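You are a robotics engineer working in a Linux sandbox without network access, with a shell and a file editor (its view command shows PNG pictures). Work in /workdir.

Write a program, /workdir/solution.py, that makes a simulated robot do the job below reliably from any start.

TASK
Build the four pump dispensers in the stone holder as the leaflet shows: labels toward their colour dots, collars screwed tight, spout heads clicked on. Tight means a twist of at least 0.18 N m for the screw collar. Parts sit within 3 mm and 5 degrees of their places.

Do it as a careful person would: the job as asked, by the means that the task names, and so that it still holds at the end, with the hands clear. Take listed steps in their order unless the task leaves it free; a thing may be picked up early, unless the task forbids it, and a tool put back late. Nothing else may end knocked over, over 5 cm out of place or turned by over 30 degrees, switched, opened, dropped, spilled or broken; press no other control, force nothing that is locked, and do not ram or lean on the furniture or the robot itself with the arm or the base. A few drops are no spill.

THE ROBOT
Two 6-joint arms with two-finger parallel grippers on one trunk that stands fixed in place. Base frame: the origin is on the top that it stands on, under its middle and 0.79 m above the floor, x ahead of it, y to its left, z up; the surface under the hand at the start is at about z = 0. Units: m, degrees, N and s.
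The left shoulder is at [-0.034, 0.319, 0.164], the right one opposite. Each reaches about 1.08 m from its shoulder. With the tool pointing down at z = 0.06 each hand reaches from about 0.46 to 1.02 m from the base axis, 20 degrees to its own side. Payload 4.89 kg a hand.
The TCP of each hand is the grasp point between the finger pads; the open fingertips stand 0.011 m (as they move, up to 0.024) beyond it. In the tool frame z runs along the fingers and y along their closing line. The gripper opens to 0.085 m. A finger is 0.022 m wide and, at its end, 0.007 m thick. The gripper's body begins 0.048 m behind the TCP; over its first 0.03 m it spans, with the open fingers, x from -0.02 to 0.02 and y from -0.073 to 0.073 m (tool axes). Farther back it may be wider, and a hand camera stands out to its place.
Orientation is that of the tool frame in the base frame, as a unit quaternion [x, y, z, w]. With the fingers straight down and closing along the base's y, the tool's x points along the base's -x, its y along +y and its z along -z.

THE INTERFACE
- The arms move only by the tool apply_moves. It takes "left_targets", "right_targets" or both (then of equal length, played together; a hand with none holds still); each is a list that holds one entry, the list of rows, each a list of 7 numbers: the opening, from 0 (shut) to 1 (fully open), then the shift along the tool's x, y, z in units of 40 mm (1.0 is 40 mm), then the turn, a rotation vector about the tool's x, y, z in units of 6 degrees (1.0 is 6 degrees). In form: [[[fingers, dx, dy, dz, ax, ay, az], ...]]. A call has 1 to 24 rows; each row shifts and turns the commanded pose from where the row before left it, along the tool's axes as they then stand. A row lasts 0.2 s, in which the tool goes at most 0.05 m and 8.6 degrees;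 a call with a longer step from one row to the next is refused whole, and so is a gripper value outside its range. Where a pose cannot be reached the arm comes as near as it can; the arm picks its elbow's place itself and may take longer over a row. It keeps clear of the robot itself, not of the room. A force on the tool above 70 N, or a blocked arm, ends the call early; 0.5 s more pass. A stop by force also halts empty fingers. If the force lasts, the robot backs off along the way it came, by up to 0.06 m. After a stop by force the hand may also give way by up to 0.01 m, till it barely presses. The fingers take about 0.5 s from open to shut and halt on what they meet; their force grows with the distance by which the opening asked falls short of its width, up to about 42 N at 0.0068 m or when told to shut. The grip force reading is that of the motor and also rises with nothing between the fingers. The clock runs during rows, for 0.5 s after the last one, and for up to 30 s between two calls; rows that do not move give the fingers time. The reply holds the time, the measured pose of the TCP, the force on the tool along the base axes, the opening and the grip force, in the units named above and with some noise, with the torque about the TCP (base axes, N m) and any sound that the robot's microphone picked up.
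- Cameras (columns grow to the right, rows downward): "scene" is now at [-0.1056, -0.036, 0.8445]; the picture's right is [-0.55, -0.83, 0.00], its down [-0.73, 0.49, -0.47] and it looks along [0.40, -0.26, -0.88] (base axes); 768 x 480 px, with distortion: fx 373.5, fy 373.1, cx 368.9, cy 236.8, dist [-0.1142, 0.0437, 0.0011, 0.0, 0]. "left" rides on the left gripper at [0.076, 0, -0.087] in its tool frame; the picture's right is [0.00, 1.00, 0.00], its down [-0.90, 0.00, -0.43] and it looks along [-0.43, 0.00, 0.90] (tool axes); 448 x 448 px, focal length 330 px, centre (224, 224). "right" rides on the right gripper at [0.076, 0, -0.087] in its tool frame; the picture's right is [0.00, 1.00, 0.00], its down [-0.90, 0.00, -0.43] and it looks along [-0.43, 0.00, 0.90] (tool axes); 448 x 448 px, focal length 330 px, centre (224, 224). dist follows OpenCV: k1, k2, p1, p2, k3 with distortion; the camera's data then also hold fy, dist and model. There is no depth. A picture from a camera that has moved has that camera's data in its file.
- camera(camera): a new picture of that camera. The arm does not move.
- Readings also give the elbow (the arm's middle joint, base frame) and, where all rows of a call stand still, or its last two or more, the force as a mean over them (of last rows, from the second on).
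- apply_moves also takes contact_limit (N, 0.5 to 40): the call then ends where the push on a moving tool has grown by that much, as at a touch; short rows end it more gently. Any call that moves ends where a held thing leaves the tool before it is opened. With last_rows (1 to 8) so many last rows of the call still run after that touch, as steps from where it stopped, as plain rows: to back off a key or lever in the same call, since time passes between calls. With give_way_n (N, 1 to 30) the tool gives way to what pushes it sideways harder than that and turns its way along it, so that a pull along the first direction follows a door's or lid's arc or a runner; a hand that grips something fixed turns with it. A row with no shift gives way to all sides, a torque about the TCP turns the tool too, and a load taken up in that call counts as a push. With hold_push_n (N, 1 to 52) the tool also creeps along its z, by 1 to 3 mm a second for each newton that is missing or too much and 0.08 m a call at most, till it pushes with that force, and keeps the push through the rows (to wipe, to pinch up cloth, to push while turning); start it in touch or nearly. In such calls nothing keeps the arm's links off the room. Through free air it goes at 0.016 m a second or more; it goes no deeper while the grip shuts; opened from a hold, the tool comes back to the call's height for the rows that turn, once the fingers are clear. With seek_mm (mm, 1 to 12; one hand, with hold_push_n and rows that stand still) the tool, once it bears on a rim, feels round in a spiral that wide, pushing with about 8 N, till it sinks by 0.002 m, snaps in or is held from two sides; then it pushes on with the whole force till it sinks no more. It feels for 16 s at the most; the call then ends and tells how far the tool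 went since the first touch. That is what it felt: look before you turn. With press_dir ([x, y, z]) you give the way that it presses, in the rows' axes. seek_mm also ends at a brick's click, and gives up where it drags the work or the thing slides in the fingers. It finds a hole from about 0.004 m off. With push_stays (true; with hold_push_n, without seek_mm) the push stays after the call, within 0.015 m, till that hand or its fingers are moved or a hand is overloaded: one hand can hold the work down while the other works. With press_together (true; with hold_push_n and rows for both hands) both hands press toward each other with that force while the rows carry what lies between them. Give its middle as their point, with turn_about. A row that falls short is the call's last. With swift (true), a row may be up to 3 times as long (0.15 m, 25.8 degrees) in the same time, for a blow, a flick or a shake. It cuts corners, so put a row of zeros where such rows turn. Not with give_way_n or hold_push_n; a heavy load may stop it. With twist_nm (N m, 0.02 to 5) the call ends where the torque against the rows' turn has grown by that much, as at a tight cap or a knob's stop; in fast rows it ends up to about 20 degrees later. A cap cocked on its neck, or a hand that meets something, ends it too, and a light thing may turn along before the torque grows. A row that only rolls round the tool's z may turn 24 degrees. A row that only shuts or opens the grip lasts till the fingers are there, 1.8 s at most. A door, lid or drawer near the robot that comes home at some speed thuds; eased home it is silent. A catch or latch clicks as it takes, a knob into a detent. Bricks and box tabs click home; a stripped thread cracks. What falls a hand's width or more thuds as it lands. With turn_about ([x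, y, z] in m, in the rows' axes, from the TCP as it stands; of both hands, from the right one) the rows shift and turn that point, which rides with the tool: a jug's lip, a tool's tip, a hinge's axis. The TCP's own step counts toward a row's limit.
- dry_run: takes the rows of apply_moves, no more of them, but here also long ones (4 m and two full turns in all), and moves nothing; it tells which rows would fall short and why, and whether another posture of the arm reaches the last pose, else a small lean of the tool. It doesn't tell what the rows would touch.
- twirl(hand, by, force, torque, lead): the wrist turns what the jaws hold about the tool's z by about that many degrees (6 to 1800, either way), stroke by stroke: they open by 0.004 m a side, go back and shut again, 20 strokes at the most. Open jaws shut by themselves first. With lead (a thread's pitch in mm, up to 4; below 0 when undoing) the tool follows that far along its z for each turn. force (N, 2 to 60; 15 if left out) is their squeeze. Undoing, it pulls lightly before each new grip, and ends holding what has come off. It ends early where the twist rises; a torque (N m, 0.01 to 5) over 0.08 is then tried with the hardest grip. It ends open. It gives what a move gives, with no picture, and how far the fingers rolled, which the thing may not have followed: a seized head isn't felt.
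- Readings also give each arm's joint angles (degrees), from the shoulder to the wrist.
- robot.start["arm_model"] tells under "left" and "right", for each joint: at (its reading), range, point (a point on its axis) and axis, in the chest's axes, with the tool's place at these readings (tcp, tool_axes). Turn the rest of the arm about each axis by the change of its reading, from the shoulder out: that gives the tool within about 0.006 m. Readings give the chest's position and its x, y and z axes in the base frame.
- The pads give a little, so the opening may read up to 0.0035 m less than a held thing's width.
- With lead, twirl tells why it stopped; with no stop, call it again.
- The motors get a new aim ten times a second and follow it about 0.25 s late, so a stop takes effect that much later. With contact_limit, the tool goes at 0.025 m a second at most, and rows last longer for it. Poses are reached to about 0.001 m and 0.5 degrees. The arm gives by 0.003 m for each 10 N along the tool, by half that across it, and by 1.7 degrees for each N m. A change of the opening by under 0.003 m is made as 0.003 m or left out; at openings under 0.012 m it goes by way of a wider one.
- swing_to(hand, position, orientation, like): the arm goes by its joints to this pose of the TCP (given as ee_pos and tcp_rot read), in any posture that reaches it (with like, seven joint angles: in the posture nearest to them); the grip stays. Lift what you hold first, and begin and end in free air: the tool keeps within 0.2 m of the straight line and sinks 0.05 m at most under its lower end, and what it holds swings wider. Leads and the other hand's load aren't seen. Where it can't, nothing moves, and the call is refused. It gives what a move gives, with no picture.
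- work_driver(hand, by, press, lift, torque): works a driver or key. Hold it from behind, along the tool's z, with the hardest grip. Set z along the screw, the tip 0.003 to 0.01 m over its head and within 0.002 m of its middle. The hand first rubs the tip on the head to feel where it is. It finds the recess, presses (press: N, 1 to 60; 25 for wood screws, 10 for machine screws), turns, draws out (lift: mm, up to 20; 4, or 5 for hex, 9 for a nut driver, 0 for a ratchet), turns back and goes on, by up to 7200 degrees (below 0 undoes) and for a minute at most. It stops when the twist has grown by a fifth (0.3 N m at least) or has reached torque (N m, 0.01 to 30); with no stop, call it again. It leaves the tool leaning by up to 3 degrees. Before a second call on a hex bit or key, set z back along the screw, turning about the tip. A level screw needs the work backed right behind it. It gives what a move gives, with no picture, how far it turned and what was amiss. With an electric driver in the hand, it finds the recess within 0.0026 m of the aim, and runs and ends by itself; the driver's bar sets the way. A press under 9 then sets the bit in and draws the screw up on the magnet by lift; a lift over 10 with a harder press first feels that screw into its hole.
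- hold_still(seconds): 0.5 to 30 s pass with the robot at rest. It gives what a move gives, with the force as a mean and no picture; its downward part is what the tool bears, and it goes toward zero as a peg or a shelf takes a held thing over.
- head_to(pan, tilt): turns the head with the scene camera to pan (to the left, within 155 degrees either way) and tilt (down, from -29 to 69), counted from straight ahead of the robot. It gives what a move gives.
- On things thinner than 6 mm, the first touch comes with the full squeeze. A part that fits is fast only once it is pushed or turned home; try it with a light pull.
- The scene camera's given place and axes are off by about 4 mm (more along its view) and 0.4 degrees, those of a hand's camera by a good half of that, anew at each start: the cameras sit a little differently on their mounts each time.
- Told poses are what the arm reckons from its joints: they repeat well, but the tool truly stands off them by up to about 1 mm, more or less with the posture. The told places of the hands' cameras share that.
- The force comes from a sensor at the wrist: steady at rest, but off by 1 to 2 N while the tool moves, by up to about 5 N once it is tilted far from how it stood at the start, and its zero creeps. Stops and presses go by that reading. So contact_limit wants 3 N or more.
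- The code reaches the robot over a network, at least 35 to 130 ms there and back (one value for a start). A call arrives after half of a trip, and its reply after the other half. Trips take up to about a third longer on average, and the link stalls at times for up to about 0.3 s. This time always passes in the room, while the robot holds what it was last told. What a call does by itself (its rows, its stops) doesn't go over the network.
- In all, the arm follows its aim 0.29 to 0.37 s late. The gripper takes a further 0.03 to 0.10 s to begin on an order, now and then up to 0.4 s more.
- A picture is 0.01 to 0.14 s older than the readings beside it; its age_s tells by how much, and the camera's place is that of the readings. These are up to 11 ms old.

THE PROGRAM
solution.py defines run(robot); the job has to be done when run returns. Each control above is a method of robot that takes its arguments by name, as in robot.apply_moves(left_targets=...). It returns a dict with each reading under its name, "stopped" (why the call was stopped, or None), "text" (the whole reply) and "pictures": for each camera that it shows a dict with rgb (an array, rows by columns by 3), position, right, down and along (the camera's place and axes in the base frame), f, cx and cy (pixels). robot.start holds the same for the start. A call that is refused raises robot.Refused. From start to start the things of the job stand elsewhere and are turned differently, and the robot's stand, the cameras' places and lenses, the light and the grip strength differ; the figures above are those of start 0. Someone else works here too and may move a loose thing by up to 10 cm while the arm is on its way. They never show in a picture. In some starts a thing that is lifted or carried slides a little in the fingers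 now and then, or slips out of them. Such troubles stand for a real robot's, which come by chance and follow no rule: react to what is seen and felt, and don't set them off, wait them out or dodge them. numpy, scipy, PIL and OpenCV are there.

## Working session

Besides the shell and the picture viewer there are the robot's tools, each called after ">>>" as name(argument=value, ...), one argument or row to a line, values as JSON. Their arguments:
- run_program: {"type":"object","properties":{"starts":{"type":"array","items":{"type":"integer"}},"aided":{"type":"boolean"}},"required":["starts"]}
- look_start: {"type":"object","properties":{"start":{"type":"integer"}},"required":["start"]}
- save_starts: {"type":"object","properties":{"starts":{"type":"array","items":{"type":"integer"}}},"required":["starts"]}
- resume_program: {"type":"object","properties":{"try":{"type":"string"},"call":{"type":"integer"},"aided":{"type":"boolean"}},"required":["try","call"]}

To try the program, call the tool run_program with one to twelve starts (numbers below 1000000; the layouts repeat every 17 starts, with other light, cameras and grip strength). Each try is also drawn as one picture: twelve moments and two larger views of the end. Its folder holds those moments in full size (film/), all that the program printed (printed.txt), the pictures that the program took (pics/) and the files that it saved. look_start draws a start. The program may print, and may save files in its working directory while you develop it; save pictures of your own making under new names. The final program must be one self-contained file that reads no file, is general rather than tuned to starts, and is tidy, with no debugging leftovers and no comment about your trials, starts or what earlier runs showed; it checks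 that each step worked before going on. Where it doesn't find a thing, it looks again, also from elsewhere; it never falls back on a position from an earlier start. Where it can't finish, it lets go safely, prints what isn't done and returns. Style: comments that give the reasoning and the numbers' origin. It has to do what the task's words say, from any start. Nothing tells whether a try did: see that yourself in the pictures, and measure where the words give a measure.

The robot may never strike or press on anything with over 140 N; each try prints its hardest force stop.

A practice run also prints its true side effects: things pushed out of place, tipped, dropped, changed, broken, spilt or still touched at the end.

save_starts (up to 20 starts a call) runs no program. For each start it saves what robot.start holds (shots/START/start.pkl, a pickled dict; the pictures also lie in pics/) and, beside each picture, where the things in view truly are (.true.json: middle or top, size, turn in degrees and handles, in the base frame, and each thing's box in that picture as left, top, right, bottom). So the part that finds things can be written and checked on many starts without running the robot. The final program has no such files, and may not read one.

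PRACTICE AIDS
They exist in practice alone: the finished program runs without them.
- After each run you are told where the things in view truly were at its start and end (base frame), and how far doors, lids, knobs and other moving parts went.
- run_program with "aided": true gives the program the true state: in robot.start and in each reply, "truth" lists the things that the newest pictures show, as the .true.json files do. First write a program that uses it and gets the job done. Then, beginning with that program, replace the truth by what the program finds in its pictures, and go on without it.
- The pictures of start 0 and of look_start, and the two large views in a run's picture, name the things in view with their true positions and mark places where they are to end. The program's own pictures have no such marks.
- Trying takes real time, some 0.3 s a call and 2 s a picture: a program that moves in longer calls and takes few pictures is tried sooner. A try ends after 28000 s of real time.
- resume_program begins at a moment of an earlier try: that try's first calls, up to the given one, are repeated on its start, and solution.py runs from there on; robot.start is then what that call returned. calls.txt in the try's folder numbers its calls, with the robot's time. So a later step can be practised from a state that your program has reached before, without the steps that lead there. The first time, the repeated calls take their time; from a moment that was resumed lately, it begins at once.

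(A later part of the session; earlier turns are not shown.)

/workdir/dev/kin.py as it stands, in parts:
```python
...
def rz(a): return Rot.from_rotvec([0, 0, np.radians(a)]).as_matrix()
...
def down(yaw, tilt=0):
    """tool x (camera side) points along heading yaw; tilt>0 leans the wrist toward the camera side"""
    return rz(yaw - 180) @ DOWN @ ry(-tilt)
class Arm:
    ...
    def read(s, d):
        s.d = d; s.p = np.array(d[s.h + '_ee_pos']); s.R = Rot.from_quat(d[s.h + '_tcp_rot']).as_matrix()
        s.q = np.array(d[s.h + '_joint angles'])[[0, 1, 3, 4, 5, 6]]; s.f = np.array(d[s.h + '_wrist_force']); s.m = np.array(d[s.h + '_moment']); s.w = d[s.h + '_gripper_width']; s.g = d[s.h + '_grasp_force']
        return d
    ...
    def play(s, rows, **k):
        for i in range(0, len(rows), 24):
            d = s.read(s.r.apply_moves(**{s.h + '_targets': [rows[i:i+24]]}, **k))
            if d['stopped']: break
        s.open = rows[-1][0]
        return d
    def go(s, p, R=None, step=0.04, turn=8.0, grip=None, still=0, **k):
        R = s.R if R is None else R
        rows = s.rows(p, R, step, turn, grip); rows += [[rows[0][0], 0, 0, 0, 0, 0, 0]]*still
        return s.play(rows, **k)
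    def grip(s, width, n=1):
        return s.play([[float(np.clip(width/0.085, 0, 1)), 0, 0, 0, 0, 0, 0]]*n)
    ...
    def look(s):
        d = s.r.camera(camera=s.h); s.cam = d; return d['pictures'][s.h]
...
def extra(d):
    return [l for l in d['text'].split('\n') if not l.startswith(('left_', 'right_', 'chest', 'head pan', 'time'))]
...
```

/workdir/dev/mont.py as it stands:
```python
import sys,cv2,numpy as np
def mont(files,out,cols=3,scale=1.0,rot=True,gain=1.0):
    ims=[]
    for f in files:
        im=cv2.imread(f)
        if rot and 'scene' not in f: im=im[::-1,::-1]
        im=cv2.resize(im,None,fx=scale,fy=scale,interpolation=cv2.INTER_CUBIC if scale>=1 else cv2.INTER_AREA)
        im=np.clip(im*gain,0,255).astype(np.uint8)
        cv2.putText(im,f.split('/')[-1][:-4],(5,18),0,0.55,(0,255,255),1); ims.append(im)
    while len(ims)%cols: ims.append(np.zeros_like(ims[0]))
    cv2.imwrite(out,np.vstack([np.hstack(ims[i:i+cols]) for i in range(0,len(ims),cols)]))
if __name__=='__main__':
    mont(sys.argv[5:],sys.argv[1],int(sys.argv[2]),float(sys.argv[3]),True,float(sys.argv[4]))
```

```bash
cd /workdir; cut -c1-200 runs/007_start12/printed.txt | head -28; P=runs/007_start12/pics; ls $P | grep png | tr '\n' ' '; python3 dev/mont.py tmp/b.png 4 1 1.2 $(ls $P/*_left.png | sed -n '2,5p;10,13p;18,21p'); tail -3 runs/007_start12/calls.txt
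```

```text
[ 0.0496 -0.1713  1.0512] []
above t 10.0 [0.3535 0.0825 0.1299] f [0.2 0.  0.3] m [-0.02  0.03  0.02] w 0.0706 g 0.0 []
at t 11.4 [0.3521 0.0821 0.0762] f [-0.1 -0.2  0.2] m [ 0.02 -0.03  0.01] w 0.0706 g 0.0 []
shut t 13.1 [0.3523 0.0821 0.0767] f [-0.2  0.2  0.9] m [-0.04 -0.03  0.  ] w 0.0439 g 31.7 []
lifted t 14.8 [0.3523 0.0819 0.1993] f [ 0.2  0.4 -1.1] m [-0.04  0.03  0.  ] w 0.0439 g 31.7 []
over t 20.2 [ 0.3738 -0.2048  0.1105] f [ 0.   0.2 -0.1] m [-0.03  0.    0.01] w 0.0439 g 32.1 []
([0.374, -0.205, 0.086], -3.0, 0)
in t 22.6 [ 0.3739 -0.2045  0.0805] f [-0.4  0.2  1.5] m [0.02 0.   0.01] w 0.0439 g 32.0 ["stopped in row 9 (left hand): the force on the tool changed by as much as was asked; the commanded pose now 
([0.375, -0.205, 0.057], -3.0, 1)
open t 23.7 [ 0.3739 -0.2045  0.0804] f [-0.3 -0.1  0.2] m [ 0.02 -0.04  0.01] w 0.0601 g 0.0 []
([0.375, -0.205, 0.057], -3.0, 0)
above t 30.0 [0.4303 0.1597 0.1299] f [-0.3 -0.1  0.7] m [ 0.03 -0.05  0.02] w 0.0698 g 0.1 []
at t 31.3 [0.4293 0.1605 0.0757] f [-0.4  0.2  0.3] m [-0.01 -0.06  0.03] w 0.0698 g 0.1 []
shut t 33.0 [0.4292 0.1605 0.0759] f [-0.2 -0.1  0.4] m [ 0.02 -0.01  0.01] w 0.0439 g 31.8 []
lifted t 34.7 [0.4297 0.1593 0.2005] f [ 0.   0.  -0.7] m [0.01 0.   0.  ] w 0.0439 g 31.9 []
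over t 40.1 [ 0.3073 -0.2     0.1102] f [0.1 0.4 0. ] m [-0.06  0.02  0.02] w 0.0439 g 31.5 []
([0.307, -0.2, 0.087], -3.0, 0)
in t 42.6 [ 0.3069 -0.2011  0.0799] f [-0.6 -0.1  1.5] m [ 0.02 -0.04  0.03] w 0.0439 g 32.2 ["stopped in row 9 (left hand): the force on the tool changed by as much as was asked; the commanded pose n
([0.307, -0.201, 0.057], -3.0, 0)
open t 43.7 [ 0.3069 -0.2011  0.0799] f [-0.2  0.   0.4] m [ 0.   -0.02  0.02] w 0.0601 g 0.2 []
([0.307, -0.201, 0.057], -3.0, 0)
above t 51.1 [ 0.3383 -0.3938  0.1494] f [-0.3  0.2  0.7] m [-0.03 -0.04  0.02] w 0.04 g 0.1 []
at t 52.4 [ 0.3378 -0.3926  0.1088] f [ 0.  -0.3  0.7] m [0.05 0.01 0.01] w 0.04 g 0.0 []
shut t 53.7 [ 0.3377 -0.3926  0.109 ] f [-0.2 -0.4  1.3] m [ 0.04 -0.01  0.01] w 0.0133 g 31.5 []
lifted t 56.8 [ 0.3387 -0.3926  0.2203] f [ 0.   0.  -0.2] m [ 0.    0.   -0.01] w 0.0133 g 31.8 []
over t 60.6 [ 0.3735 -0.2045  0.2103] f [-0.1  0.3  0.4] m [-0.05 -0.03  0.01] w 0.0133 g 31.5 []
([0.374, -0.205, 0.161], -90.0, 0)
in t 64.8 [ 0.3741 -0.2049  0.1332] f [0.1 0.  0.7] m [-0.02  0.    0.02] w 0.0133 g 32.1 ["stopped in row 18 (left hand): the force on the tool changed by as much as was asked; the commanded pose now
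000_left.png 000_right.png 000_scene.png 007_left.png 011_left.png 017_left.png 022_left.png 027_left.png 030_left.png 036_left.png 041_left.png 047_left.png 050_left.png 057_left.png 063_left.png 069_left.png 072_left.png 079_left.png 084_left.png 090_left.png 095_left.png 101_left.png 103_left.png 84 105.2 s camera
85 107.8 s apply_moves
86 107.8 s camera
```

View /workdir/tmp/b.png

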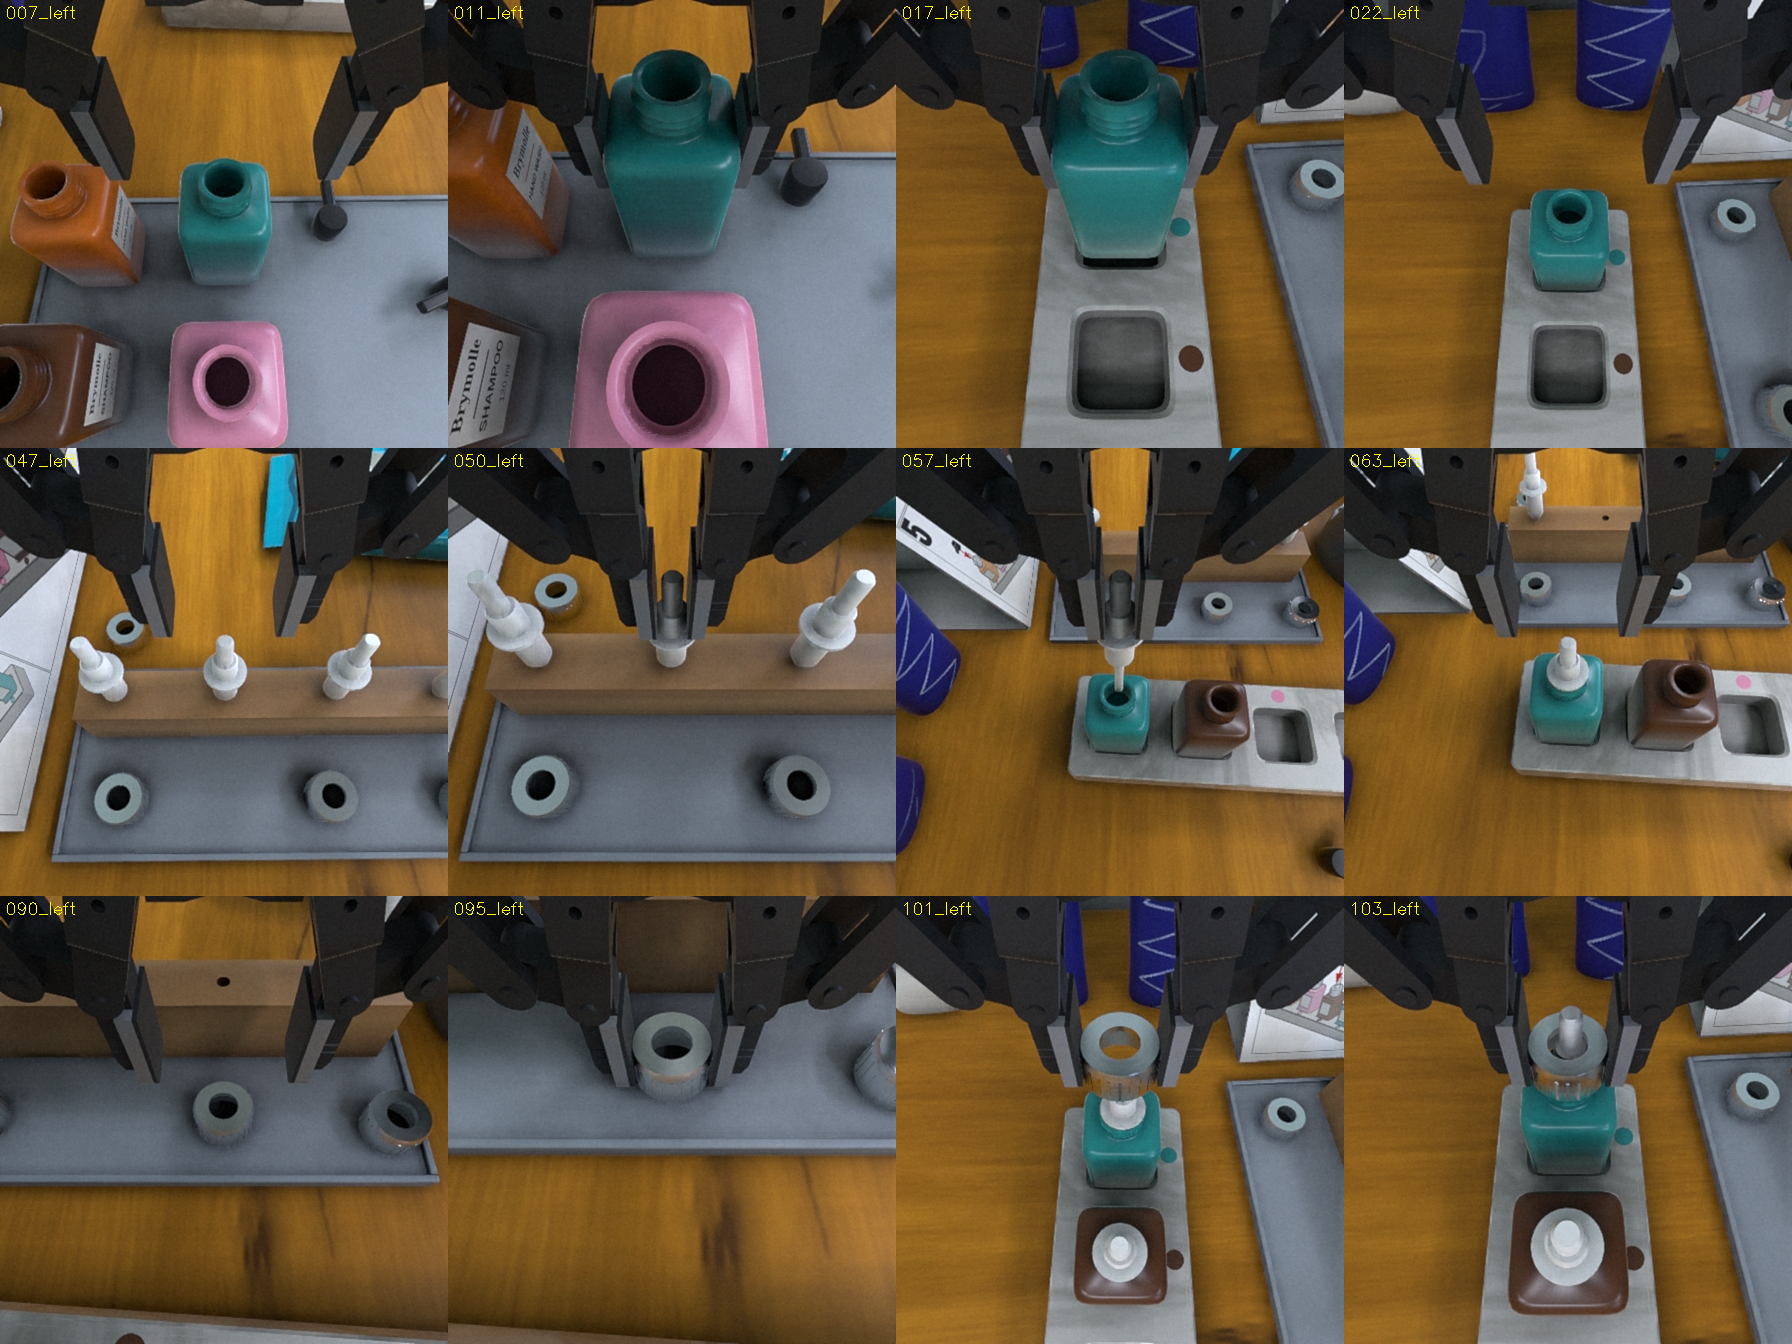

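```bash
cd /workdir/dev; cat > ecommon.py <<'EOF'
Z = np.array([0, 0, 1.0])
def ex(d): return [l for l in extra(d) if 'joints allow' not in l]
def near(d, name, p):
    c = [t for t in d['truth'] if t['name'] == name]
    if not c: return None
    t = min(c, key=lambda t: np.linalg.norm(np.array(t['centre'])[:2] - p[:2])); return t['centre'], t['yaw'], t['tilt']
EOF
cat > e4.py <<'EOF'
def run(robot):
    d = robot.hold_still(seconds=0.5); robot.start.update(d)
    L = Arm(robot, 'left'); L.open = 0
    def say(tag): print(tag, 't', L.d['time'], L.p, 'q6', L.q[5], 'f', L.f, 'm', L.m, 'w', L.w, 'g', L.g, ex(L.d), '\n     ', near(L.d, 'screw collar', p), near(L.d, 'dip tube pump', p), near(L.d, 'square bottle', p))
    H = np.array([0.272, -0.199, 0]); u = rz(-3)
    pockets = [H + u[:, 0]*a for a in (0.102, 0.034, -0.034, -0.102)]
    p = pockets[0]
    L.look()
    L.play([[0,0,0,0,0,0,0]]*4, hold_push_n=6, seek_mm=3); say('seek'); L.look()
    L.grip(0.04); say('open')
    L.go(p + 0.122*Z, down(177)); say('down'); L.look()
    for i in range(4):
        d = L.read(robot.twirl(hand='left', by=360, force=15, torque=0.25, lead=3)); say('twirl'); L.look()
        if 'twist' in d['text']: break
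EOF
cat kin.py ecommon.py e4.py > ../solution.py
```

```text
(no output)
```

>>> resume_program(
  try="runs/007_start12",
  call=85,
  aided=true,
)

```text
start 12: the program ran to its end; ended at 216 s after 13 calls; force stops 0; side effects: none; picture: runs/008_start12/film.png
truly, at the start (base frame, m): stone holder middle [0.272, -0.199, 0.016], turned -3.0 degrees; square bottle middle [0.43, 0.082, 0.053], turned -90.0 degrees; square bottle middle [0.353, 0.16, 0.053], turned -90.0 degrees; square bottle middle [0.43, 0.16, 0.053], turned -90.0 degrees; square bottle middle [0.353, 0.082, 0.053], turned -90.0 degrees; dip tube pump middle [0.206, -0.393, 0.06], turned -90.0 degrees; dip tube pump middle [0.272, -0.393, 0.06], turned -90.0 degrees; dip tube pump middle [0.338, -0.393, 0.06], turned -90.0 degrees; dip tube pump middle [0.404, -0.393, 0.06], turned -90.0 degrees; screw collar middle [0.184, -0.33, 0.015], turned -72.0 degrees; spout head middle [0.22, 0.114, 0.016], turned 112.0 degrees; screw collar middle [0.272, -0.335, 0.015], turned -90.0 degrees; spout head middle [0.283, 0.053, 0.016], turned 0.0 degrees; screw collar middle [0.417, -0.463, 0.009], turned 168.0 degrees; spout head middle [0.174, 0.21, 0.01], turned 64.0 degrees; screw collar middle [0.404, -0.335, 0.015], turned -90.0 degrees
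truly, at the end (base frame, m): stone holder middle [0.272, -0.199, 0.016], turned -3.0 degrees; square bottle middle [0.43, 0.082, 0.053], turned -90.0 degrees; square bottle middle [0.353, 0.16, 0.053], turned -90.0 degrees; square bottle middle [0.307, -0.201, 0.057], turned -3.0 degrees; square bottle middle [0.374, -0.205, 0.057], turned -4.0 degrees; dip tube pump middle [0.206, -0.393, 0.06], turned -90.0 degrees; dip tube pump middle [0.306, -0.201, 0.084], turned -90.0 degrees; dip tube pump middle [0.374, -0.205, 0.084], turned -88.0 degrees; dip tube pump middle [0.404, -0.393, 0.06], turned -90.0 degrees; screw collar middle [0.184, -0.33, 0.015], turned -72.0 degrees; spout head middle [0.22, 0.114, 0.016], turned 112.0 degrees; screw collar middle [0.374, -0.205, 0.1], turned 65.0 degrees; spout head middle [0.283, 0.053, 0.016], turned 0.0 degrees; screw collar middle [0.417, -0.463, 0.009], turned 168.0 degrees; spout head middle [0.174, 0.21, 0.01], turned 64.0 degrees; screw collar middle [0.404, -0.335, 0.015], turned -90.0 degrees
seek t 126.1 [ 0.3726 -0.2068  0.1266] q6 48.6 f [0.6 0.7 5.9] m [0.01 0.03 0.01] w 0.0302 g 31.7 ['the left tool went since the first touch: [-0.0012, -0.0014, -0.0014]'] 
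      ([0.372, -0.207, 0.112], -4.0, 1) ([0.373, -0.206, 0.085], -87.0, 2) ([0.373, -0.207, 0.057], -3.0, 2)
open t 128.1 [ 0.3725 -0.2068  0.1267] q6 48.7 f [0.  0.  0.2] m [-0.01  0.    0.02] w 0.0403 g 0.1 [] 
      ([0.374, -0.206, 0.108], -1.0, 0) ([0.373, -0.206, 0.084], -86.0, 0) ([0.374, -0.206, 0.057], -3.0, 0)
down t 128.9 [ 0.3734 -0.204   0.1196] q6 49.8 f [ 0.1 -0.2  0.3] m [0.03 0.01 0.01] w 0.0403 g 0.0 [] 
      ([0.374, -0.206, 0.108], -1.0, 0) ([0.373, -0.206, 0.084], -86.0, 0) ([0.374, -0.206, 0.057], -3.0, 0)
twirl t 149.1 [ 0.3744 -0.2049  0.1164] q6 -129.8 f [ 0.1 -0.3 -0.1] m [0.02 0.   0.03] w 0.0454 g 0.0 ['fingers rolled: 360.0', 'strokes: 3'] 
      ([0.374, -0.205, 0.105], 0.0, 0) ([0.373, -0.205, 0.084], -89.0, 0) ([0.374, -0.205, 0.057], -7.0, 0)
twirl t 178.5 [ 0.3738 -0.2051  0.1133] q6 -129.8 f [ 0.2 -0.2  0.3] m [0.03 0.02 0.02] w 0.0454 g 0.1 ['fingers rolled: 360.0', 'strokes: 3'] 
      ([0.374, -0.205, 0.102], 1.0, 0) ([0.373, -0.205, 0.084], -90.0, 0) ([0.374, -0.205, 0.057], -7.0, 0)
twirl t 215.7 [ 0.3745 -0.205   0.1114] q6 -7.5 f [ 0.2 -0.3 -0.1] m [0.05 0.01 0.  ] w 0.0446 g 0.0 ['fingers rolled: 263.0', 'strokes: 4', 'stopped: the twist at the wrist rose to the torque asked for'] 
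      ([0.374, -0.205, 0.1], 65.0, 0) ([0.374, -0.205, 0.084], -88.0, 0) ([0.374, -0.205, 0.057], -4.0, 0)
```

```bash
cd /workdir/dev; tail -2 ../runs/008_start12/calls.txt; cat > e5.py <<'EOF'
def run(robot):
    d = robot.hold_still(seconds=0.5); robot.start.update(d)
    L = Arm(robot, 'left'); L.open = 0.53
    names = ['spout head', 'dip tube pump', 'square bottle']
    def say(tag): print(tag, 't', L.d['time'], L.p, 'q6', L.q[5], 'f', L.f, 'm', L.m, 'w', L.w, 'g', L.g, [e[:60] for e in ex(L.d)], *[near(L.d, n, p) for n in names])
    H = np.array([0.272, -0.199, 0]); u = rz(-3)
    pockets = [H + u[:, 0]*a for a in (0.102, 0.034, -0.034, -0.102)]
    def fine(p, Rm):
        L.go(p, Rm, still=1); L.go(p, Rm, still=1)
    p = pockets[0]
    L.go(p + 0.2*Z); L.go(L.p, down(90))
    b = np.array([0.283, 0.063, 0])
    L.go(b + 0.2*Z, down(90), grip=0.04/0.085); fine(b + 0.06*Z, down(90)); L.look(); fine(b + 0.033*Z, down(90)); L.grip(0); say('shut'); L.look()
    L.go(b + 0.2*Z); L.go(p + 0.2*Z, down(87)); fine(p + 0.167*Z, down(87)); L.look(); say('over')
    L.go(p + 0.14*Z, down(87), step=0.003, contact_limit=4); say('touch'); L.look()
    for i in range(12):
        L.play([[0,0,0,0.001/0.04,0,0,0]]+[[0]*7]*2); say('push')
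        if L.f[2] > 32: break
    L.look()
    L.go(L.p + 0.002*Z); L.grip(0.04); say('open'); L.go(p + 0.2*Z); L.look(); say('end')
    names[0] = 'screw collar'
    b = np.array([0.404, -0.335, 0]); p = pockets[1]
    L.go(b + 0.2*Z, down(90), grip=0.05/0.085); fine(b + 0.08*Z, down(90)); fine(b + 0.032*Z, down(90)); L.grip(0); L.go(b + 0.2*Z)
    L.go(p + 0.2*Z, down(177)); fine(p + 0.165*Z, down(177)); L.look()
    L.go(p + 0.10*Z, down(177), step=0.005, contact_limit=4); say('in'); L.grip(0.04); say('open')
    fine(p + 0.123*Z, down(177)); 
    z = 0.123
    for s in range(5):
        L.grip(0.028); say('grip')
        L.play([[L.open, 0, 0, 0.003*20/360/0.04, 0, 0, 20/6]]*9); say('turned')
        L.grip(0.04); L.play([[L.open, 0, 0, 0, 0, 0, -20/6]]*9); z -= 0.0015; L.go(p + z*Z, down(177))
    L.grip(0); say('hard')
    for i in range(40):
        L.play([[L.open, 0, 0, 0.003*6/360/0.04, 0, 0, 1]] + [[L.open,0,0,0,0,0,0]]*2); say('t%d' % i); print(near(L.d, 'stone holder', p)) if L.m[2] > 0.3 else 0
        if 'crack' in L.d['text']: break
EOF
cat kin.py ecommon.py e5.py > ../solution.py
```

```text
97 215.7 s twirl
98 215.8 s camera
```

>>> resume_program(
  try="runs/008_start12",
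  call=97,
  aided=true,
)

```text
start 12: the program ran to its end; ended at 367 s after 116 calls; force stops 0; side effects: pd collar3 is still touched; picture: runs/009_start12/film.png
truly, at the start (base frame, m): stone holder middle [0.272, -0.199, 0.016], turned -3.0 degrees; square bottle middle [0.43, 0.082, 0.053], turned -90.0 degrees; square bottle middle [0.353, 0.16, 0.053], turned -90.0 degrees; square bottle middle [0.43, 0.16, 0.053], turned -90.0 degrees; square bottle middle [0.353, 0.082, 0.053], turned -90.0 degrees; dip tube pump middle [0.206, -0.393, 0.06], turned -90.0 degrees; dip tube pump middle [0.272, -0.393, 0.06], turned -90.0 degrees; dip tube pump middle [0.338, -0.393, 0.06], turned -90.0 degrees; dip tube pump middle [0.404, -0.393, 0.06], turned -90.0 degrees; screw collar middle [0.184, -0.33, 0.015], turned -72.0 degrees; spout head middle [0.22, 0.114, 0.016], turned 112.0 degrees; screw collar middle [0.272, -0.335, 0.015], turned -90.0 degrees; spout head middle [0.283, 0.053, 0.016], turned 0.0 degrees; screw collar middle [0.417, -0.463, 0.009], turned 168.0 degrees; spout head middle [0.174, 0.21, 0.01], turned 64.0 degrees; screw collar middle [0.404, -0.335, 0.015], turned -90.0 degrees
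truly, at the end (base frame, m): stone holder middle [0.272, -0.199, 0.016], turned -3.0 degrees; square bottle middle [0.43, 0.082, 0.053], turned -90.0 degrees; square bottle middle [0.353, 0.16, 0.053], turned -90.0 degrees; square bottle middle [0.306, -0.201, 0.057], turned -7.0 degrees; square bottle middle [0.374, -0.205, 0.057], turned -4.0 degrees; dip tube pump middle [0.206, -0.393, 0.06], turned -90.0 degrees; dip tube pump middle [0.306, -0.202, 0.084], turned -93.0 degrees; dip tube pump middle [0.375, -0.204, 0.084], turned -90.0 degrees; dip tube pump middle [0.404, -0.393, 0.06], turned -90.0 degrees; screw collar middle [0.184, -0.33, 0.015], turned -72.0 degrees; spout head middle [0.22, 0.114, 0.016], turned 112.0 degrees; screw collar middle [0.374, -0.205, 0.1], turned 65.0 degrees; spout head middle [0.374, -0.214, 0.137], turned -2.0 degrees; screw collar middle [0.417, -0.463, 0.009], turned 168.0 degrees; spout head middle [0.174, 0.21, 0.01], turned 64.0 degrees; screw collar middle [0.306, -0.201, 0.099], turned -21.0 degrees
7.0, 0)
t29 t 355.0 [ 0.3062 -0.2013  0.1143] q6 -126.4 f [-0.1  0.8  5.7] m [0.03 0.04 0.05] w 0.0302 g 31.4 [] ([0.306, -0.201, 0.099], -3.0, 0) ([0.307, -0.202, 0.084], -92.0, 0) ([0.306, -0.201, 0.056], -7.0, 0)
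t30 t 356.3 [ 0.3062 -0.2014  0.1142] q6 -132.2 f [-0.1  0.6  5.2] m [0.05 0.05 0.07] w 0.0302 g 32.3 [] ([0.306, -0.201, 0.099], -9.0, 0) ([0.307, -0.202, 0.084], -93.0, 0) ([0.306, -0.201, 0.056], -7.0, 0)
t31 t 357.5 [ 0.3062 -0.2014  0.1142] q6 -138.0 f [0.  0.4 5.5] m [0.08 0.04 0.17] w 0.0302 g 31.7 [] ([0.306, -0.201, 0.099], -14.0, 0) ([0.307, -0.202, 0.084], -93.0, 0) ([0.306, -0.201, 0.056], -7.0, 0)
t32 t 358.8 [ 0.3063 -0.2015  0.1137] q6 -144.1 f [-0.1  0.4  4.5] m [ 0.03 -0.03  0.14] w 0.0299 g 32.3 [] ([0.306, -0.201, 0.099], -14.0, 0) ([0.307, -0.202, 0.084], -93.0, 0) ([0.306, -0.201, 0.056], -7.0, 0)
t33 t 360.1 [ 0.3063 -0.2014  0.1135] q6 -150.0 f [0.  0.1 3.4] m [0.05 0.   0.15] w 0.0295 g 32.1 [] ([0.306, -0.201, 0.099], -15.0, 0) ([0.307, -0.202, 0.084], -93.0, 0) ([0.306, -0.201, 0.057], -7.0, 0)
t34 t 361.3 [ 0.3065 -0.2016  0.1135] q6 -155.9 f [ 0.7 -0.4  2.9] m [-0.03  0.    0.27] w 0.0292 g 31.5 [] ([0.306, -0.201, 0.099], -18.0, 0) ([0.307, -0.202, 0.084], -93.0, 0) ([0.306, -0.201, 0.057], -7.0, 0)
t35 t 362.6 [ 0.3062 -0.2013  0.1134] q6 -161.8 f [ 0.2 -0.5  3.2] m [0.07 0.03 0.42] w 0.0295 g 31.6 [] ([0.306, -0.201, 0.099], -20.0, 0) ([0.307, -0.202, 0.084], -93.0, 0) ([0.306, -0.201, 0.057], -7.0, 0)
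([0.272, -0.199, 0.016], -3.0, 0)
t36 t 363.8 [ 0.3063 -0.2014  0.1132] q6 -167.7 f [ 0.4 -0.3  2.9] m [0.01 0.06 0.32] w 0.0299 g 32.4 [] ([0.306, -0.201, 0.099], -21.0, 0) ([0.307, -0.202, 0.084], -93.0, 0) ([0.306, -0.201, 0.057], -7.0, 0)
([0.272, -0.199, 0.016], -3.0, 0)
t37 t 365.1 [ 0.3064 -0.2016  0.113 ] q6 -173.7 f [-0.3  0.1  2.5] m [-0.04 -0.01  0.26] w 0.0302 g 32.1 [] ([0.306, -0.201, 0.099], -21.0, 0) ([0.307, -0.202, 0.084], -93.0, 0) ([0.306, -0.201, 0.057], -7.0, 0)
t38 t 366.0 [ 0.306  -0.2013  0.113 ] q6 -174.9 f [1.5 0.  2.9] m [-0.01 -0.03  0.25] w 0.0302 g 31.7 ['left hand out of reach, approached as far as the arm can: ro'] ([0.306, -0.201, 0.099], -21.0, 0) ([0.307, -0.202, 0.084], -93.0, 0) ([0.306, -0.201, 0.057], -7.0, 0)
t39 t 366.8 [ 0.3058 -0.2013  0.113 ] q6 -175.1 f [2.2 1.9 3.2] m [ 0.01 -0.02  0.24] w 0.0302 g 31.4 ['left hand out of reach, approached as far as the arm can: ro'] ([0.306, -0.201, 0.099], -21.0, 0) ([0.306, -0.202, 0.084], -93.0, 0) ([0.306, -0.201, 0.057], -7.0, 0)
```

```bash
cd /workdir; sed 's/  */ /g' runs/009_start12/printed.txt | cut -c1-250 | sed -n '1,34p;52,60p'; P=runs/009_start12/pics; python3 dev/mont.py tmp/b.png 4 1 1.2 $(ls $P/*_left.png | tail -7)
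```

```text
shut t 227.9 [0.2829 0.0626 0.0331] q6 -50.9 f [ 0.3 -0.3 0.2] m [0.04 0.05 0.02] w 0.0202 g 31.7 [] ([0.283, 0.053, 0.017], 1.0, 1) ([0.374, -0.205, 0.084], -88.0, 0) ([0.374, -0.205, 0.057], -4.0, 0)
over t 234.2 [ 0.3739 -0.2041 0.1664] q6 -40.9 f [0.1 0. 0.7] m [-0.01 0.02 0.03] w 0.0202 g 32.0 [] ([0.374, -0.214, 0.15], -2.0, 1) ([0.374, -0.205, 0.084], -88.0, 0) ([0.374, -0.205, 0.057], -4.0, 0)
touch t 236.0 [ 0.3746 -0.2046 0.1573] q6 -40.9 f [ 0. 0. -0.7] m [0. 0. 0.03] w 0.0202 g 32.0 ['stopped in row 6 (left hand): the force on the tool changed '] ([0.374, -0.214, 0.141], -2.0, 1) ([0.375, -0.204, 0.086], -90.0, 0) ([0.374, -0.205, 0.05
push t 237.3 [ 0.3746 -0.2046 0.1572] q6 -40.9 f [ 0. 0. -0.6] m [0. 0. 0.03] w 0.0202 g 32.3 [] ([0.374, -0.214, 0.141], -2.0, 1) ([0.374, -0.204, 0.085], -90.0, 0) ([0.374, -0.205, 0.057], -5.0, 0)
push t 238.6 [ 0.3747 -0.2047 0.1561] q6 -40.9 f [ 0.1 -0.1 -0.1] m [0.01 0. 0.03] w 0.0202 g 31.9 [] ([0.374, -0.214, 0.14], -2.0, 1) ([0.374, -0.204, 0.084], -90.0, 0) ([0.374, -0.205, 0.057], -5.0, 0)
push t 239.8 [ 0.3747 -0.2047 0.1557] q6 -40.9 f [ 0. -0.1 2.4] m [-0.01 0. 0.03] w 0.0202 g 31.6 [] ([0.374, -0.214, 0.139], -2.0, 1) ([0.374, -0.204, 0.084], -90.0, 0) ([0.374, -0.205, 0.057], -5.0, 0)
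push t 241.1 [ 0.3746 -0.2049 0.1556] q6 -40.4 f [-0.2 0.1 5.3] m [ 0.01 -0.02 0.03] w 0.0202 g 31.7 [] ([0.374, -0.215, 0.139], -2.0, 1) ([0.375, -0.204, 0.084], -90.0, 0) ([0.374, -0.205, 0.056], -4.0, 0)
push t 242.4 [ 0.3747 -0.2048 0.1556] q6 -40.4 f [-0.2 0.1 5.1] m [0. 0. 0.03] w 0.0202 g 31.4 [] ([0.374, -0.215, 0.139], -2.0, 1) ([0.375, -0.204, 0.084], -90.0, 0) ([0.374, -0.205, 0.056], -4.0, 0)
push t 243.6 [ 0.3747 -0.205 0.1552] q6 -40.4 f [-0.3 -0.1 6.6] m [ 0.04 -0.01 0.02] w 0.0202 g 31.6 [] ([0.375, -0.215, 0.139], -2.0, 1) ([0.375, -0.204, 0.084], -90.0, 0) ([0.374, -0.205, 0.056], -4.0, 0)
push t 244.9 [ 0.3748 -0.2046 0.1547] q6 -40.4 f [-0.1 -0.4 8.3] m [0.04 0.01 0.01] w 0.0202 g 31.7 [] ([0.374, -0.214, 0.138], -2.0, 1) ([0.375, -0.204, 0.084], -90.0, 0) ([0.374, -0.205, 0.056], -4.0, 0)
push t 246.2 [ 0.375 -0.2049 0.1542] q6 -40.4 f [-0.6 -0.3 10.1] m [ 0.1 -0.03 0.02] w 0.0202 g 31.7 [] ([0.375, -0.215, 0.138], -2.0, 1) ([0.375, -0.205, 0.084], -90.0, 0) ([0.374, -0.205, 0.056], -4.0, 0)
push t 247.4 [ 0.3748 -0.2045 0.1541] q6 -40.5 f [-0.1 -1.1 10.2] m [0.09 0. 0.03] w 0.0202 g 31.7 [] ([0.374, -0.214, 0.138], -2.0, 0) ([0.375, -0.204, 0.084], -90.0, 0) ([0.374, -0.205, 0.056], -4.0, 0)
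push t 248.7 [ 0.3753 -0.2052 0.1535] q6 -40.4 f [-0.4 -0.1 12.1] m [0.06 0.02 0.02] w 0.0202 g 32.8 [] ([0.375, -0.215, 0.137], -2.0, 0) ([0.375, -0.205, 0.084], -90.0, 0) ([0.374, -0.205, 0.056], -4.0, 0)
push t 250.0 [ 0.3752 -0.2047 0.1534] q6 -40.5 f [-0.3 -0.6 12.3] m [ 0.05 -0.01 0.01] w 0.0202 g 31.7 [] ([0.375, -0.214, 0.137], -2.0, 0) ([0.375, -0.204, 0.084], -90.0, 0) ([0.374, -0.205, 0.056], -4.0, 0)
push t 251.2 [ 0.375 -0.2052 0.153 ] q6 -40.4 f [ 0.1 0.1 13.5] m [ 0.06 -0.03 0.02] w 0.0202 g 31.4 [] ([0.375, -0.215, 0.137], -2.0, 0) ([0.375, -0.205, 0.084], -90.0, 0) ([0.374, -0.205, 0.056], -4.0, 0)
open t 253.6 [ 0.3749 -0.2047 0.153 ] q6 -40.5 f [ 0.2 -0.5 0.1] m [0.06 0.01 0.02] w 0.04 g 0.1 [] ([0.374, -0.214, 0.137], -2.0, 0) ([0.375, -0.204, 0.084], -90.0, 0) ([0.374, -0.205, 0.057], -4.0, 0)
end t 254.7 [ 0.3737 -0.2042 0.1952] q6 -40.4 f [ 0. 0. -0.4] m [0. 0. 0.01] w 0.04 g 0.1 [] ([0.374, -0.214, 0.137], -2.0, 0) ([0.375, -0.204, 0.084], -90.0, 0) ([0.374, -0.205, 0.057], -4.0, 0)
in t 272.0 [ 0.3063 -0.2009 0.1255] q6 53.5 f [ 0.2 -0.6 0.9] m [0.02 0.01 0.02] w 0.0302 g 31.9 ['stopped in row 10 (left hand): the force on the tool changed'] ([0.306, -0.201, 0.108], -4.0, 0) ([0.306, -0.201, 0.084], -90.0, 0) ([0.306, -0.201, 0.
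open t 273.1 [ 0.3063 -0.2009 0.1255] q6 53.5 f [ 0.1 -0.3 0.3] m [0.04 0.01 0.02] w 0.0403 g 0.0 [] ([0.306, -0.201, 0.108], -4.0, 0) ([0.306, -0.201, 0.084], -90.0, 0) ([0.306, -0.201, 0.057], -3.0, 0)
grip t 276.4 [ 0.3051 -0.2009 0.1226] q6 53.7 f [ 0.3 -0.3 0.2] m [0.04 0.04 0.03] w 0.0302 g 17.6 [] ([0.306, -0.201, 0.108], -4.0, 0) ([0.306, -0.201, 0.084], -90.0, 0) ([0.306, -0.201, 0.057], -3.0, 0)
turned t 278.9 [ 0.3052 -0.2007 0.1215] q6 -126.2 f [ 1.5 -0.8 1.5] m [-0.03 -0.09 0.05] w 0.0302 g 17.7 [] ([0.304, -0.201, 0.107], 177.0, 1) ([0.304, -0.201, 0.084], -93.0, 1) ([0.305, -0.201, 0.057], -6.0, 1)
grip t 284.7 [ 0.3055 -0.2005 0.1217] q6 53.9 f [-0.2 -0.4 -0.3] m [ 0.02 -0.02 0.01] w 0.0302 g 17.4 [] ([0.306, -0.2, 0.107], 177.0, 0) ([0.307, -0.201, 0.084], -92.0, 0) ([0.306, -0.201, 0.057], -6.0, 0)
turned t 287.2 [ 0.3061 -0.2009 0.1203] q6 -126.4 f [ 1.2 -0.9 1. ] m [-0.01 0.01 0.03] w 0.0302 g 18.0 [] ([0.305, -0.201, 0.106], -3.0, 1) ([0.306, -0.202, 0.084], -93.0, 1) ([0.306, -0.201, 0.057], -7.0, 1)
grip t 292.8 [ 0.3057 -0.2008 0.1205] q6 53.8 f [-0.2 -0.1 -0.2] m [ 0.02 -0.05 0.02] w 0.0302 g 18.0 [] ([0.306, -0.201, 0.105], -3.0, 0) ([0.307, -0.201, 0.084], -92.0, 0) ([0.306, -0.201, 0.057], -6.0, 0)
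turned t 295.3 [ 0.3058 -0.2008 0.1191] q6 -126.3 f [ 1.5 -1.2 0.2] m [-0.03 -0.04 0.04] w 0.0302 g 18.0 [] ([0.305, -0.201, 0.104], 177.0, 1) ([0.306, -0.201, 0.084], -92.0, 1) ([0.306, -0.201, 0.057], -7.0, 1)
grip t 300.9 [ 0.3058 -0.2009 0.1188] q6 53.7 f [-0.2 -0.4 2.7] m [0.07 0.01 0.02] w 0.0302 g 19.2 [] ([0.306, -0.201, 0.104], 178.0, 0) ([0.307, -0.201, 0.084], -92.0, 0) ([0.306, -0.201, 0.057], -6.0, 0)
turned t 303.4 [ 0.3063 -0.2011 0.1174] q6 -126.7 f [ 0.2 -0.4 3.1] m [ 0.02 -0.01 0.06] w 0.0302 g 18.5 [] ([0.306, -0.201, 0.102], -3.0, 0) ([0.307, -0.202, 0.084], -92.0, 0) ([0.306, -0.201, 0.057], -7.0, 0)
grip t 309.1 [ 0.306 -0.2009 0.1172] q6 54.0 f [ 0.1 -0.5 -0.6] m [0.05 0.02 0.01] w 0.0302 g 17.5 [] ([0.306, -0.201, 0.103], -2.0, 0) ([0.307, -0.201, 0.084], -92.0, 0) ([0.306, -0.201, 0.057], -7.0, 0)
turned t 311.6 [ 0.3062 -0.2009 0.1156] q6 -126.3 f [ 0.6 -1.4 -0.1] m [-0.03 0.05 0.05] w 0.0302 g 17.2 [] ([0.306, -0.201, 0.101], 177.0, 0) ([0.307, -0.201, 0.084], -92.0, 0) ([0.306, -0.201, 0.057], -7.0, 0)
hard t 317.0 [ 0.3061 -0.2008 0.116 ] q6 53.8 f [-0.2 -0.5 0.5] m [-0.05 -0.03 0.02] w 0.0302 g 32.4 [] ([0.306, -0.201, 0.101], 177.0, 0) ([0.307, -0.202, 0.084], -92.0, 0) ([0.306, -0.201, 0.057], -7.0, 0)
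t0 t 318.3 [ 0.3061 -0.2008 0.116 ] q6 48.0 f [ 0.1 -0.1 -0.3] m [-0.02 -0.02 0.04] w 0.0302 g 31.9 [] ([0.306, -0.201, 0.101], 172.0, 0) ([0.307, -0.202, 0.084], -92.0, 0) ([0.306, -0.201, 0.057], -7.0, 0)
t1 t 319.5 [ 0.3061 -0.2008 0.1159] q6 42.0 f [ 0.3 -0.6 -0.3] m [0.04 0.01 0.03] w 0.0302 g 31.4 [] ([0.306, -0.201, 0.101], 166.0, 0) ([0.307, -0.202, 0.084], -92.0, 0) ([0.306, -0.201, 0.057], -7.0, 0)
t2 t 320.8 [ 0.3061 -0.2009 0.1158] q6 35.9 f [-0.1 -0.5 0. ] m [ 0.06 -0.02 0.04] w 0.0302 g 31.9 [] ([0.306, -0.201, 0.101], 159.0, 0) ([0.307, -0.202, 0.084], -92.0, 0) ([0.306, -0.201, 0.057], -7.0, 0)
t3 t 322.1 [ 0.3061 -0.2009 0.1158] q6 29.8 f [ 0.2 -0.4 0.3] m [0.03 0. 0.05] w 0.0302 g 31.9 [] ([0.306, -0.201, 0.101], 153.0, 0) ([0.307, -0.202, 0.084], -92.0, 0) ([0.306, -0.201, 0.057], -7.0, 0)
t21 t 344.8 [ 0.306 -0.2013 0.1148] q6 -78.3 f [ 0.3 -0.2 2.8] m [0.08 0.05 0.05] w 0.0302 g 32.0 [] ([0.306, -0.201, 0.1], 45.0, 0) ([0.307, -0.202, 0.084], -92.0, 0) ([0.306, -0.201, 0.056], -7.0, 0)
t22 t 346.1 [ 0.3062 -0.2012 0.1146] q6 -84.3 f [0.1 0.2 2.7] m [0.04 0.02 0.07] w 0.0302 g 31.7 [] ([0.306, -0.201, 0.1], 39.0, 0) ([0.307, -0.202, 0.084], -92.0, 0) ([0.306, -0.201, 0.056], -7.0, 0)
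t23 t 347.4 [ 0.3062 -0.2012 0.1146] q6 -90.5 f [0.3 0.5 2.9] m [-0.01 0.02 0.06] w 0.0302 g 31.2 [] ([0.306, -0.201, 0.1], 33.0, 0) ([0.307, -0.202, 0.084], -92.0, 0) ([0.306, -0.201, 0.056], -7.0, 0)
t24 t 348.7 [ 0.3062 -0.2012 0.1145] q6 -96.2 f [0. 0.3 2.9] m [ 0.02 -0.01 0.05] w 0.0302 g 32.1 [] ([0.306, -0.201, 0.1], 28.0, 0) ([0.307, -0.202, 0.084], -92.0, 0) ([0.306, -0.201, 0.056], -7.0, 0)
t25 t 349.9 [ 0.3062 -0.2012 0.1145] q6 -102.3 f [0.3 0.4 2.9] m [0. 0.03 0.05] w 0.0302 g 31.6 [] ([0.306, -0.201, 0.099], 21.0, 0) ([0.307, -0.202, 0.084], -92.0, 0) ([0.306, -0.201, 0.056], -7.0, 0)
t26 t 351.2 [ 0.3062 -0.2012 0.1144] q6 -108.4 f [0.5 0.1 3.1] m [0.04 0.05 0.04] w 0.0302 g 31.8 [] ([0.306, -0.201, 0.099], 15.0, 0) ([0.307, -0.202, 0.084], -92.0, 0) ([0.306, -0.201, 0.056], -7.0, 0)
t27 t 352.5 [ 0.3062 -0.2013 0.1144] q6 -114.3 f [0. 0. 2.9] m [0.05 0. 0.06] w 0.0302 g 32.0 [] ([0.306, -0.201, 0.099], 9.0, 0) ([0.307, -0.202, 0.084], -92.0, 0) ([0.306, -0.201, 0.056], -7.0, 0)
t28 t 353.7 [ 0.3062 -0.2013 0.1143] q6 -120.3 f [0.2 0.5 5.5] m [0.06 0.08 0.06] w 0.0302 g 32.0 [] ([0.306, -0.201, 0.099], 3.0, 0) ([0.307, -0.202, 0.084], -92.0, 0) ([0.306, -0.201, 0.056], -7.0, 0)
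t29 t 355.0 [ 0.3062 -0.2013 0.1143] q6 -126.4 f [-0.1 0.8 5.7] m [0.03 0.04 0.05] w 0.0302 g 31.4 [] ([0.306, -0.201, 0.099], -3.0, 0) ([0.307, -0.202, 0.084], -92.0, 0) ([0.306, -0.201, 0.056], -7.0, 0)
```

View /workdir/tmp/b.png

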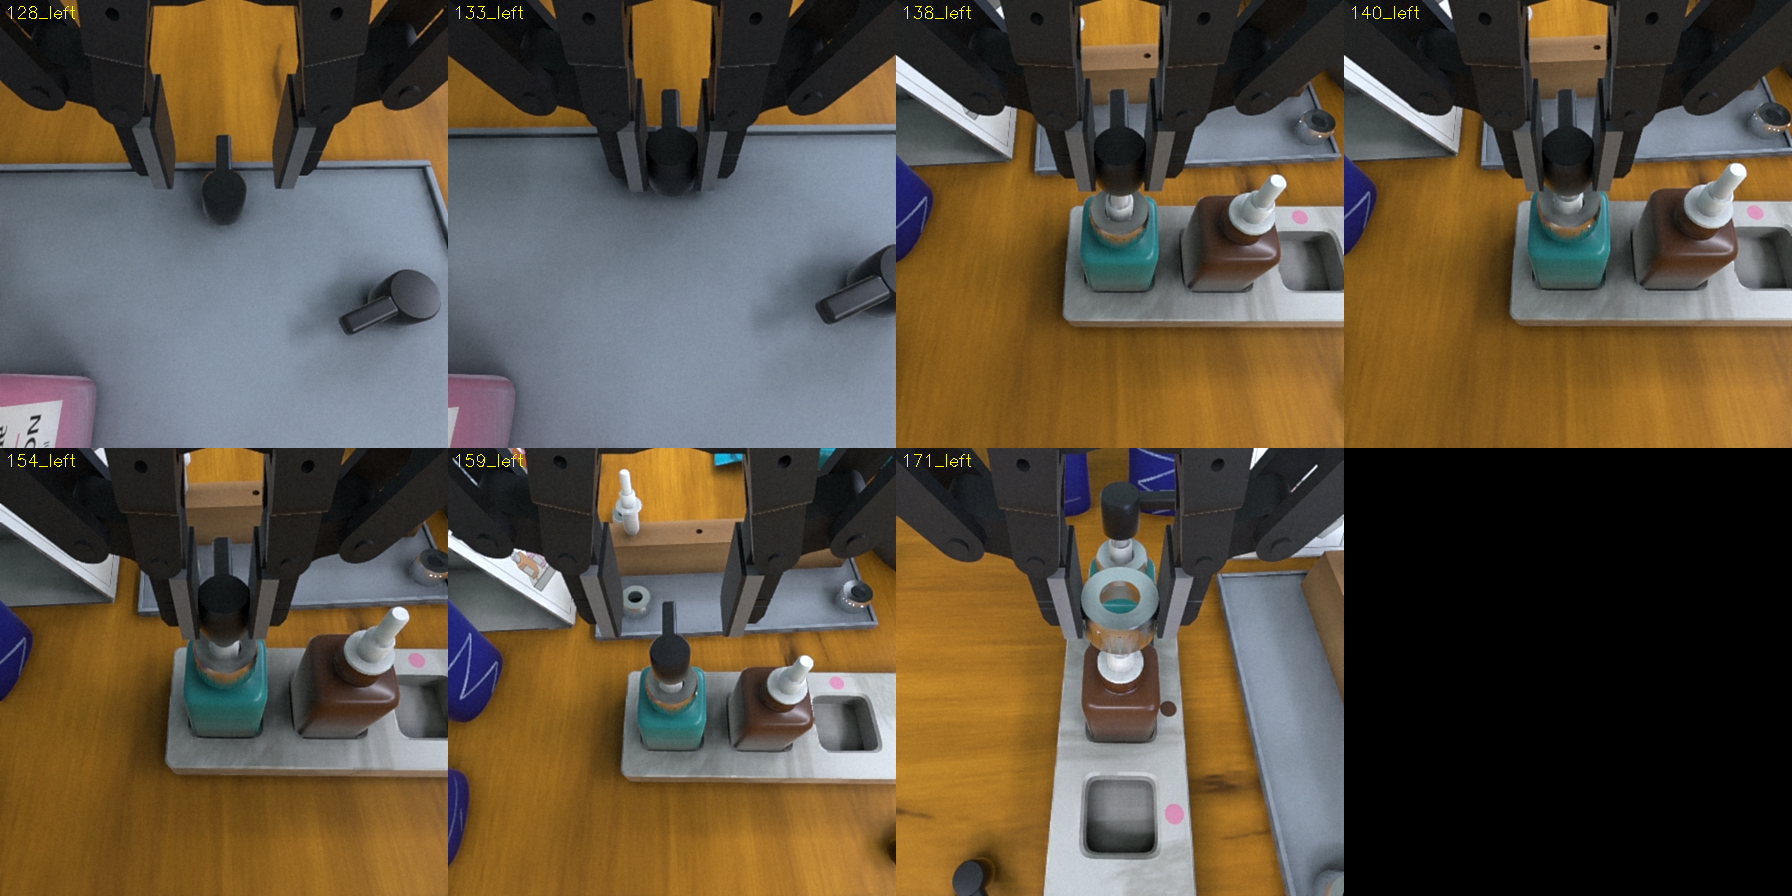

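```bash
cd /workdir/dev; grep -E ' (23[4-6]|25[01])\.' ../runs/009_start12/calls.txt; cat > e6.py <<'EOF'
def run(robot):
    d = robot.hold_still(seconds=0.5); robot.start.update(d)
    L = Arm(robot, 'left'); L.open = 0
    names = ['spout head', 'dip tube pump', 'square bottle']
    def say(tag): print(tag, L.p, 'f', L.f, 'm', L.m[:2], [e[:50] for e in ex(L.d)], *[near(L.d, n, p) for n in names])
    H = np.array([0.272, -0.199, 0]); u = rz(-3)
    pockets = [H + u[:, 0]*a for a in (0.102, 0.034, -0.034, -0.102)]
    def fine(p, Rm):
        L.go(p, Rm, still=1); L.go(p, Rm, still=1)
    p = pockets[0]; L.look()
    for off in [(0.004,0),(0.003,0),(0.002,0),(0,0.002),(0,-0.002),(-0.002,0),(-0.001,0),(0,0)]:
        o = np.array([off[0], off[1], 0])
        fine(p + o + 0.167*Z, down(87)); print(off, L.p)
        L.go(p + o + 0.14*Z, down(87), step=0.002, contact_limit=4); say('touch')
        L.play([[0,0,0,0,0,0,0]]*3, hold_push_n=6); say('  6N')
        if off != (0, 0): L.go(L.p + 0.012*Z, step=0.004); say('  up')
    for i in range(12):
        L.play([[0,0,0,0.002/0.04,0,0,0]]+[[0]*7]*2); say('push')
        if L.f[2] > 34: break
    L.look()
    L.go(L.p + 0.006*Z, still=3); say('pull');  L.go(L.p - 0.006*Z, step=0.002, contact_limit=4)
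    L.grip(0.04); say('open'); L.go(p + 0.2*Z); L.look(); say('end')
EOF
cat kin.py ecommon.py e6.py > ../solution.py
```

```text
112 234.2 s apply_moves
113 234.3 s camera
114 236.0 s apply_moves
115 236.0 s camera
126 250.0 s apply_moves
127 251.2 s apply_moves
128 251.3 s camera
```

```bash
cd /workdir/dev; cat kin.py ecommon.py e6.py > ../solution.py
```

```text
(no output)
```

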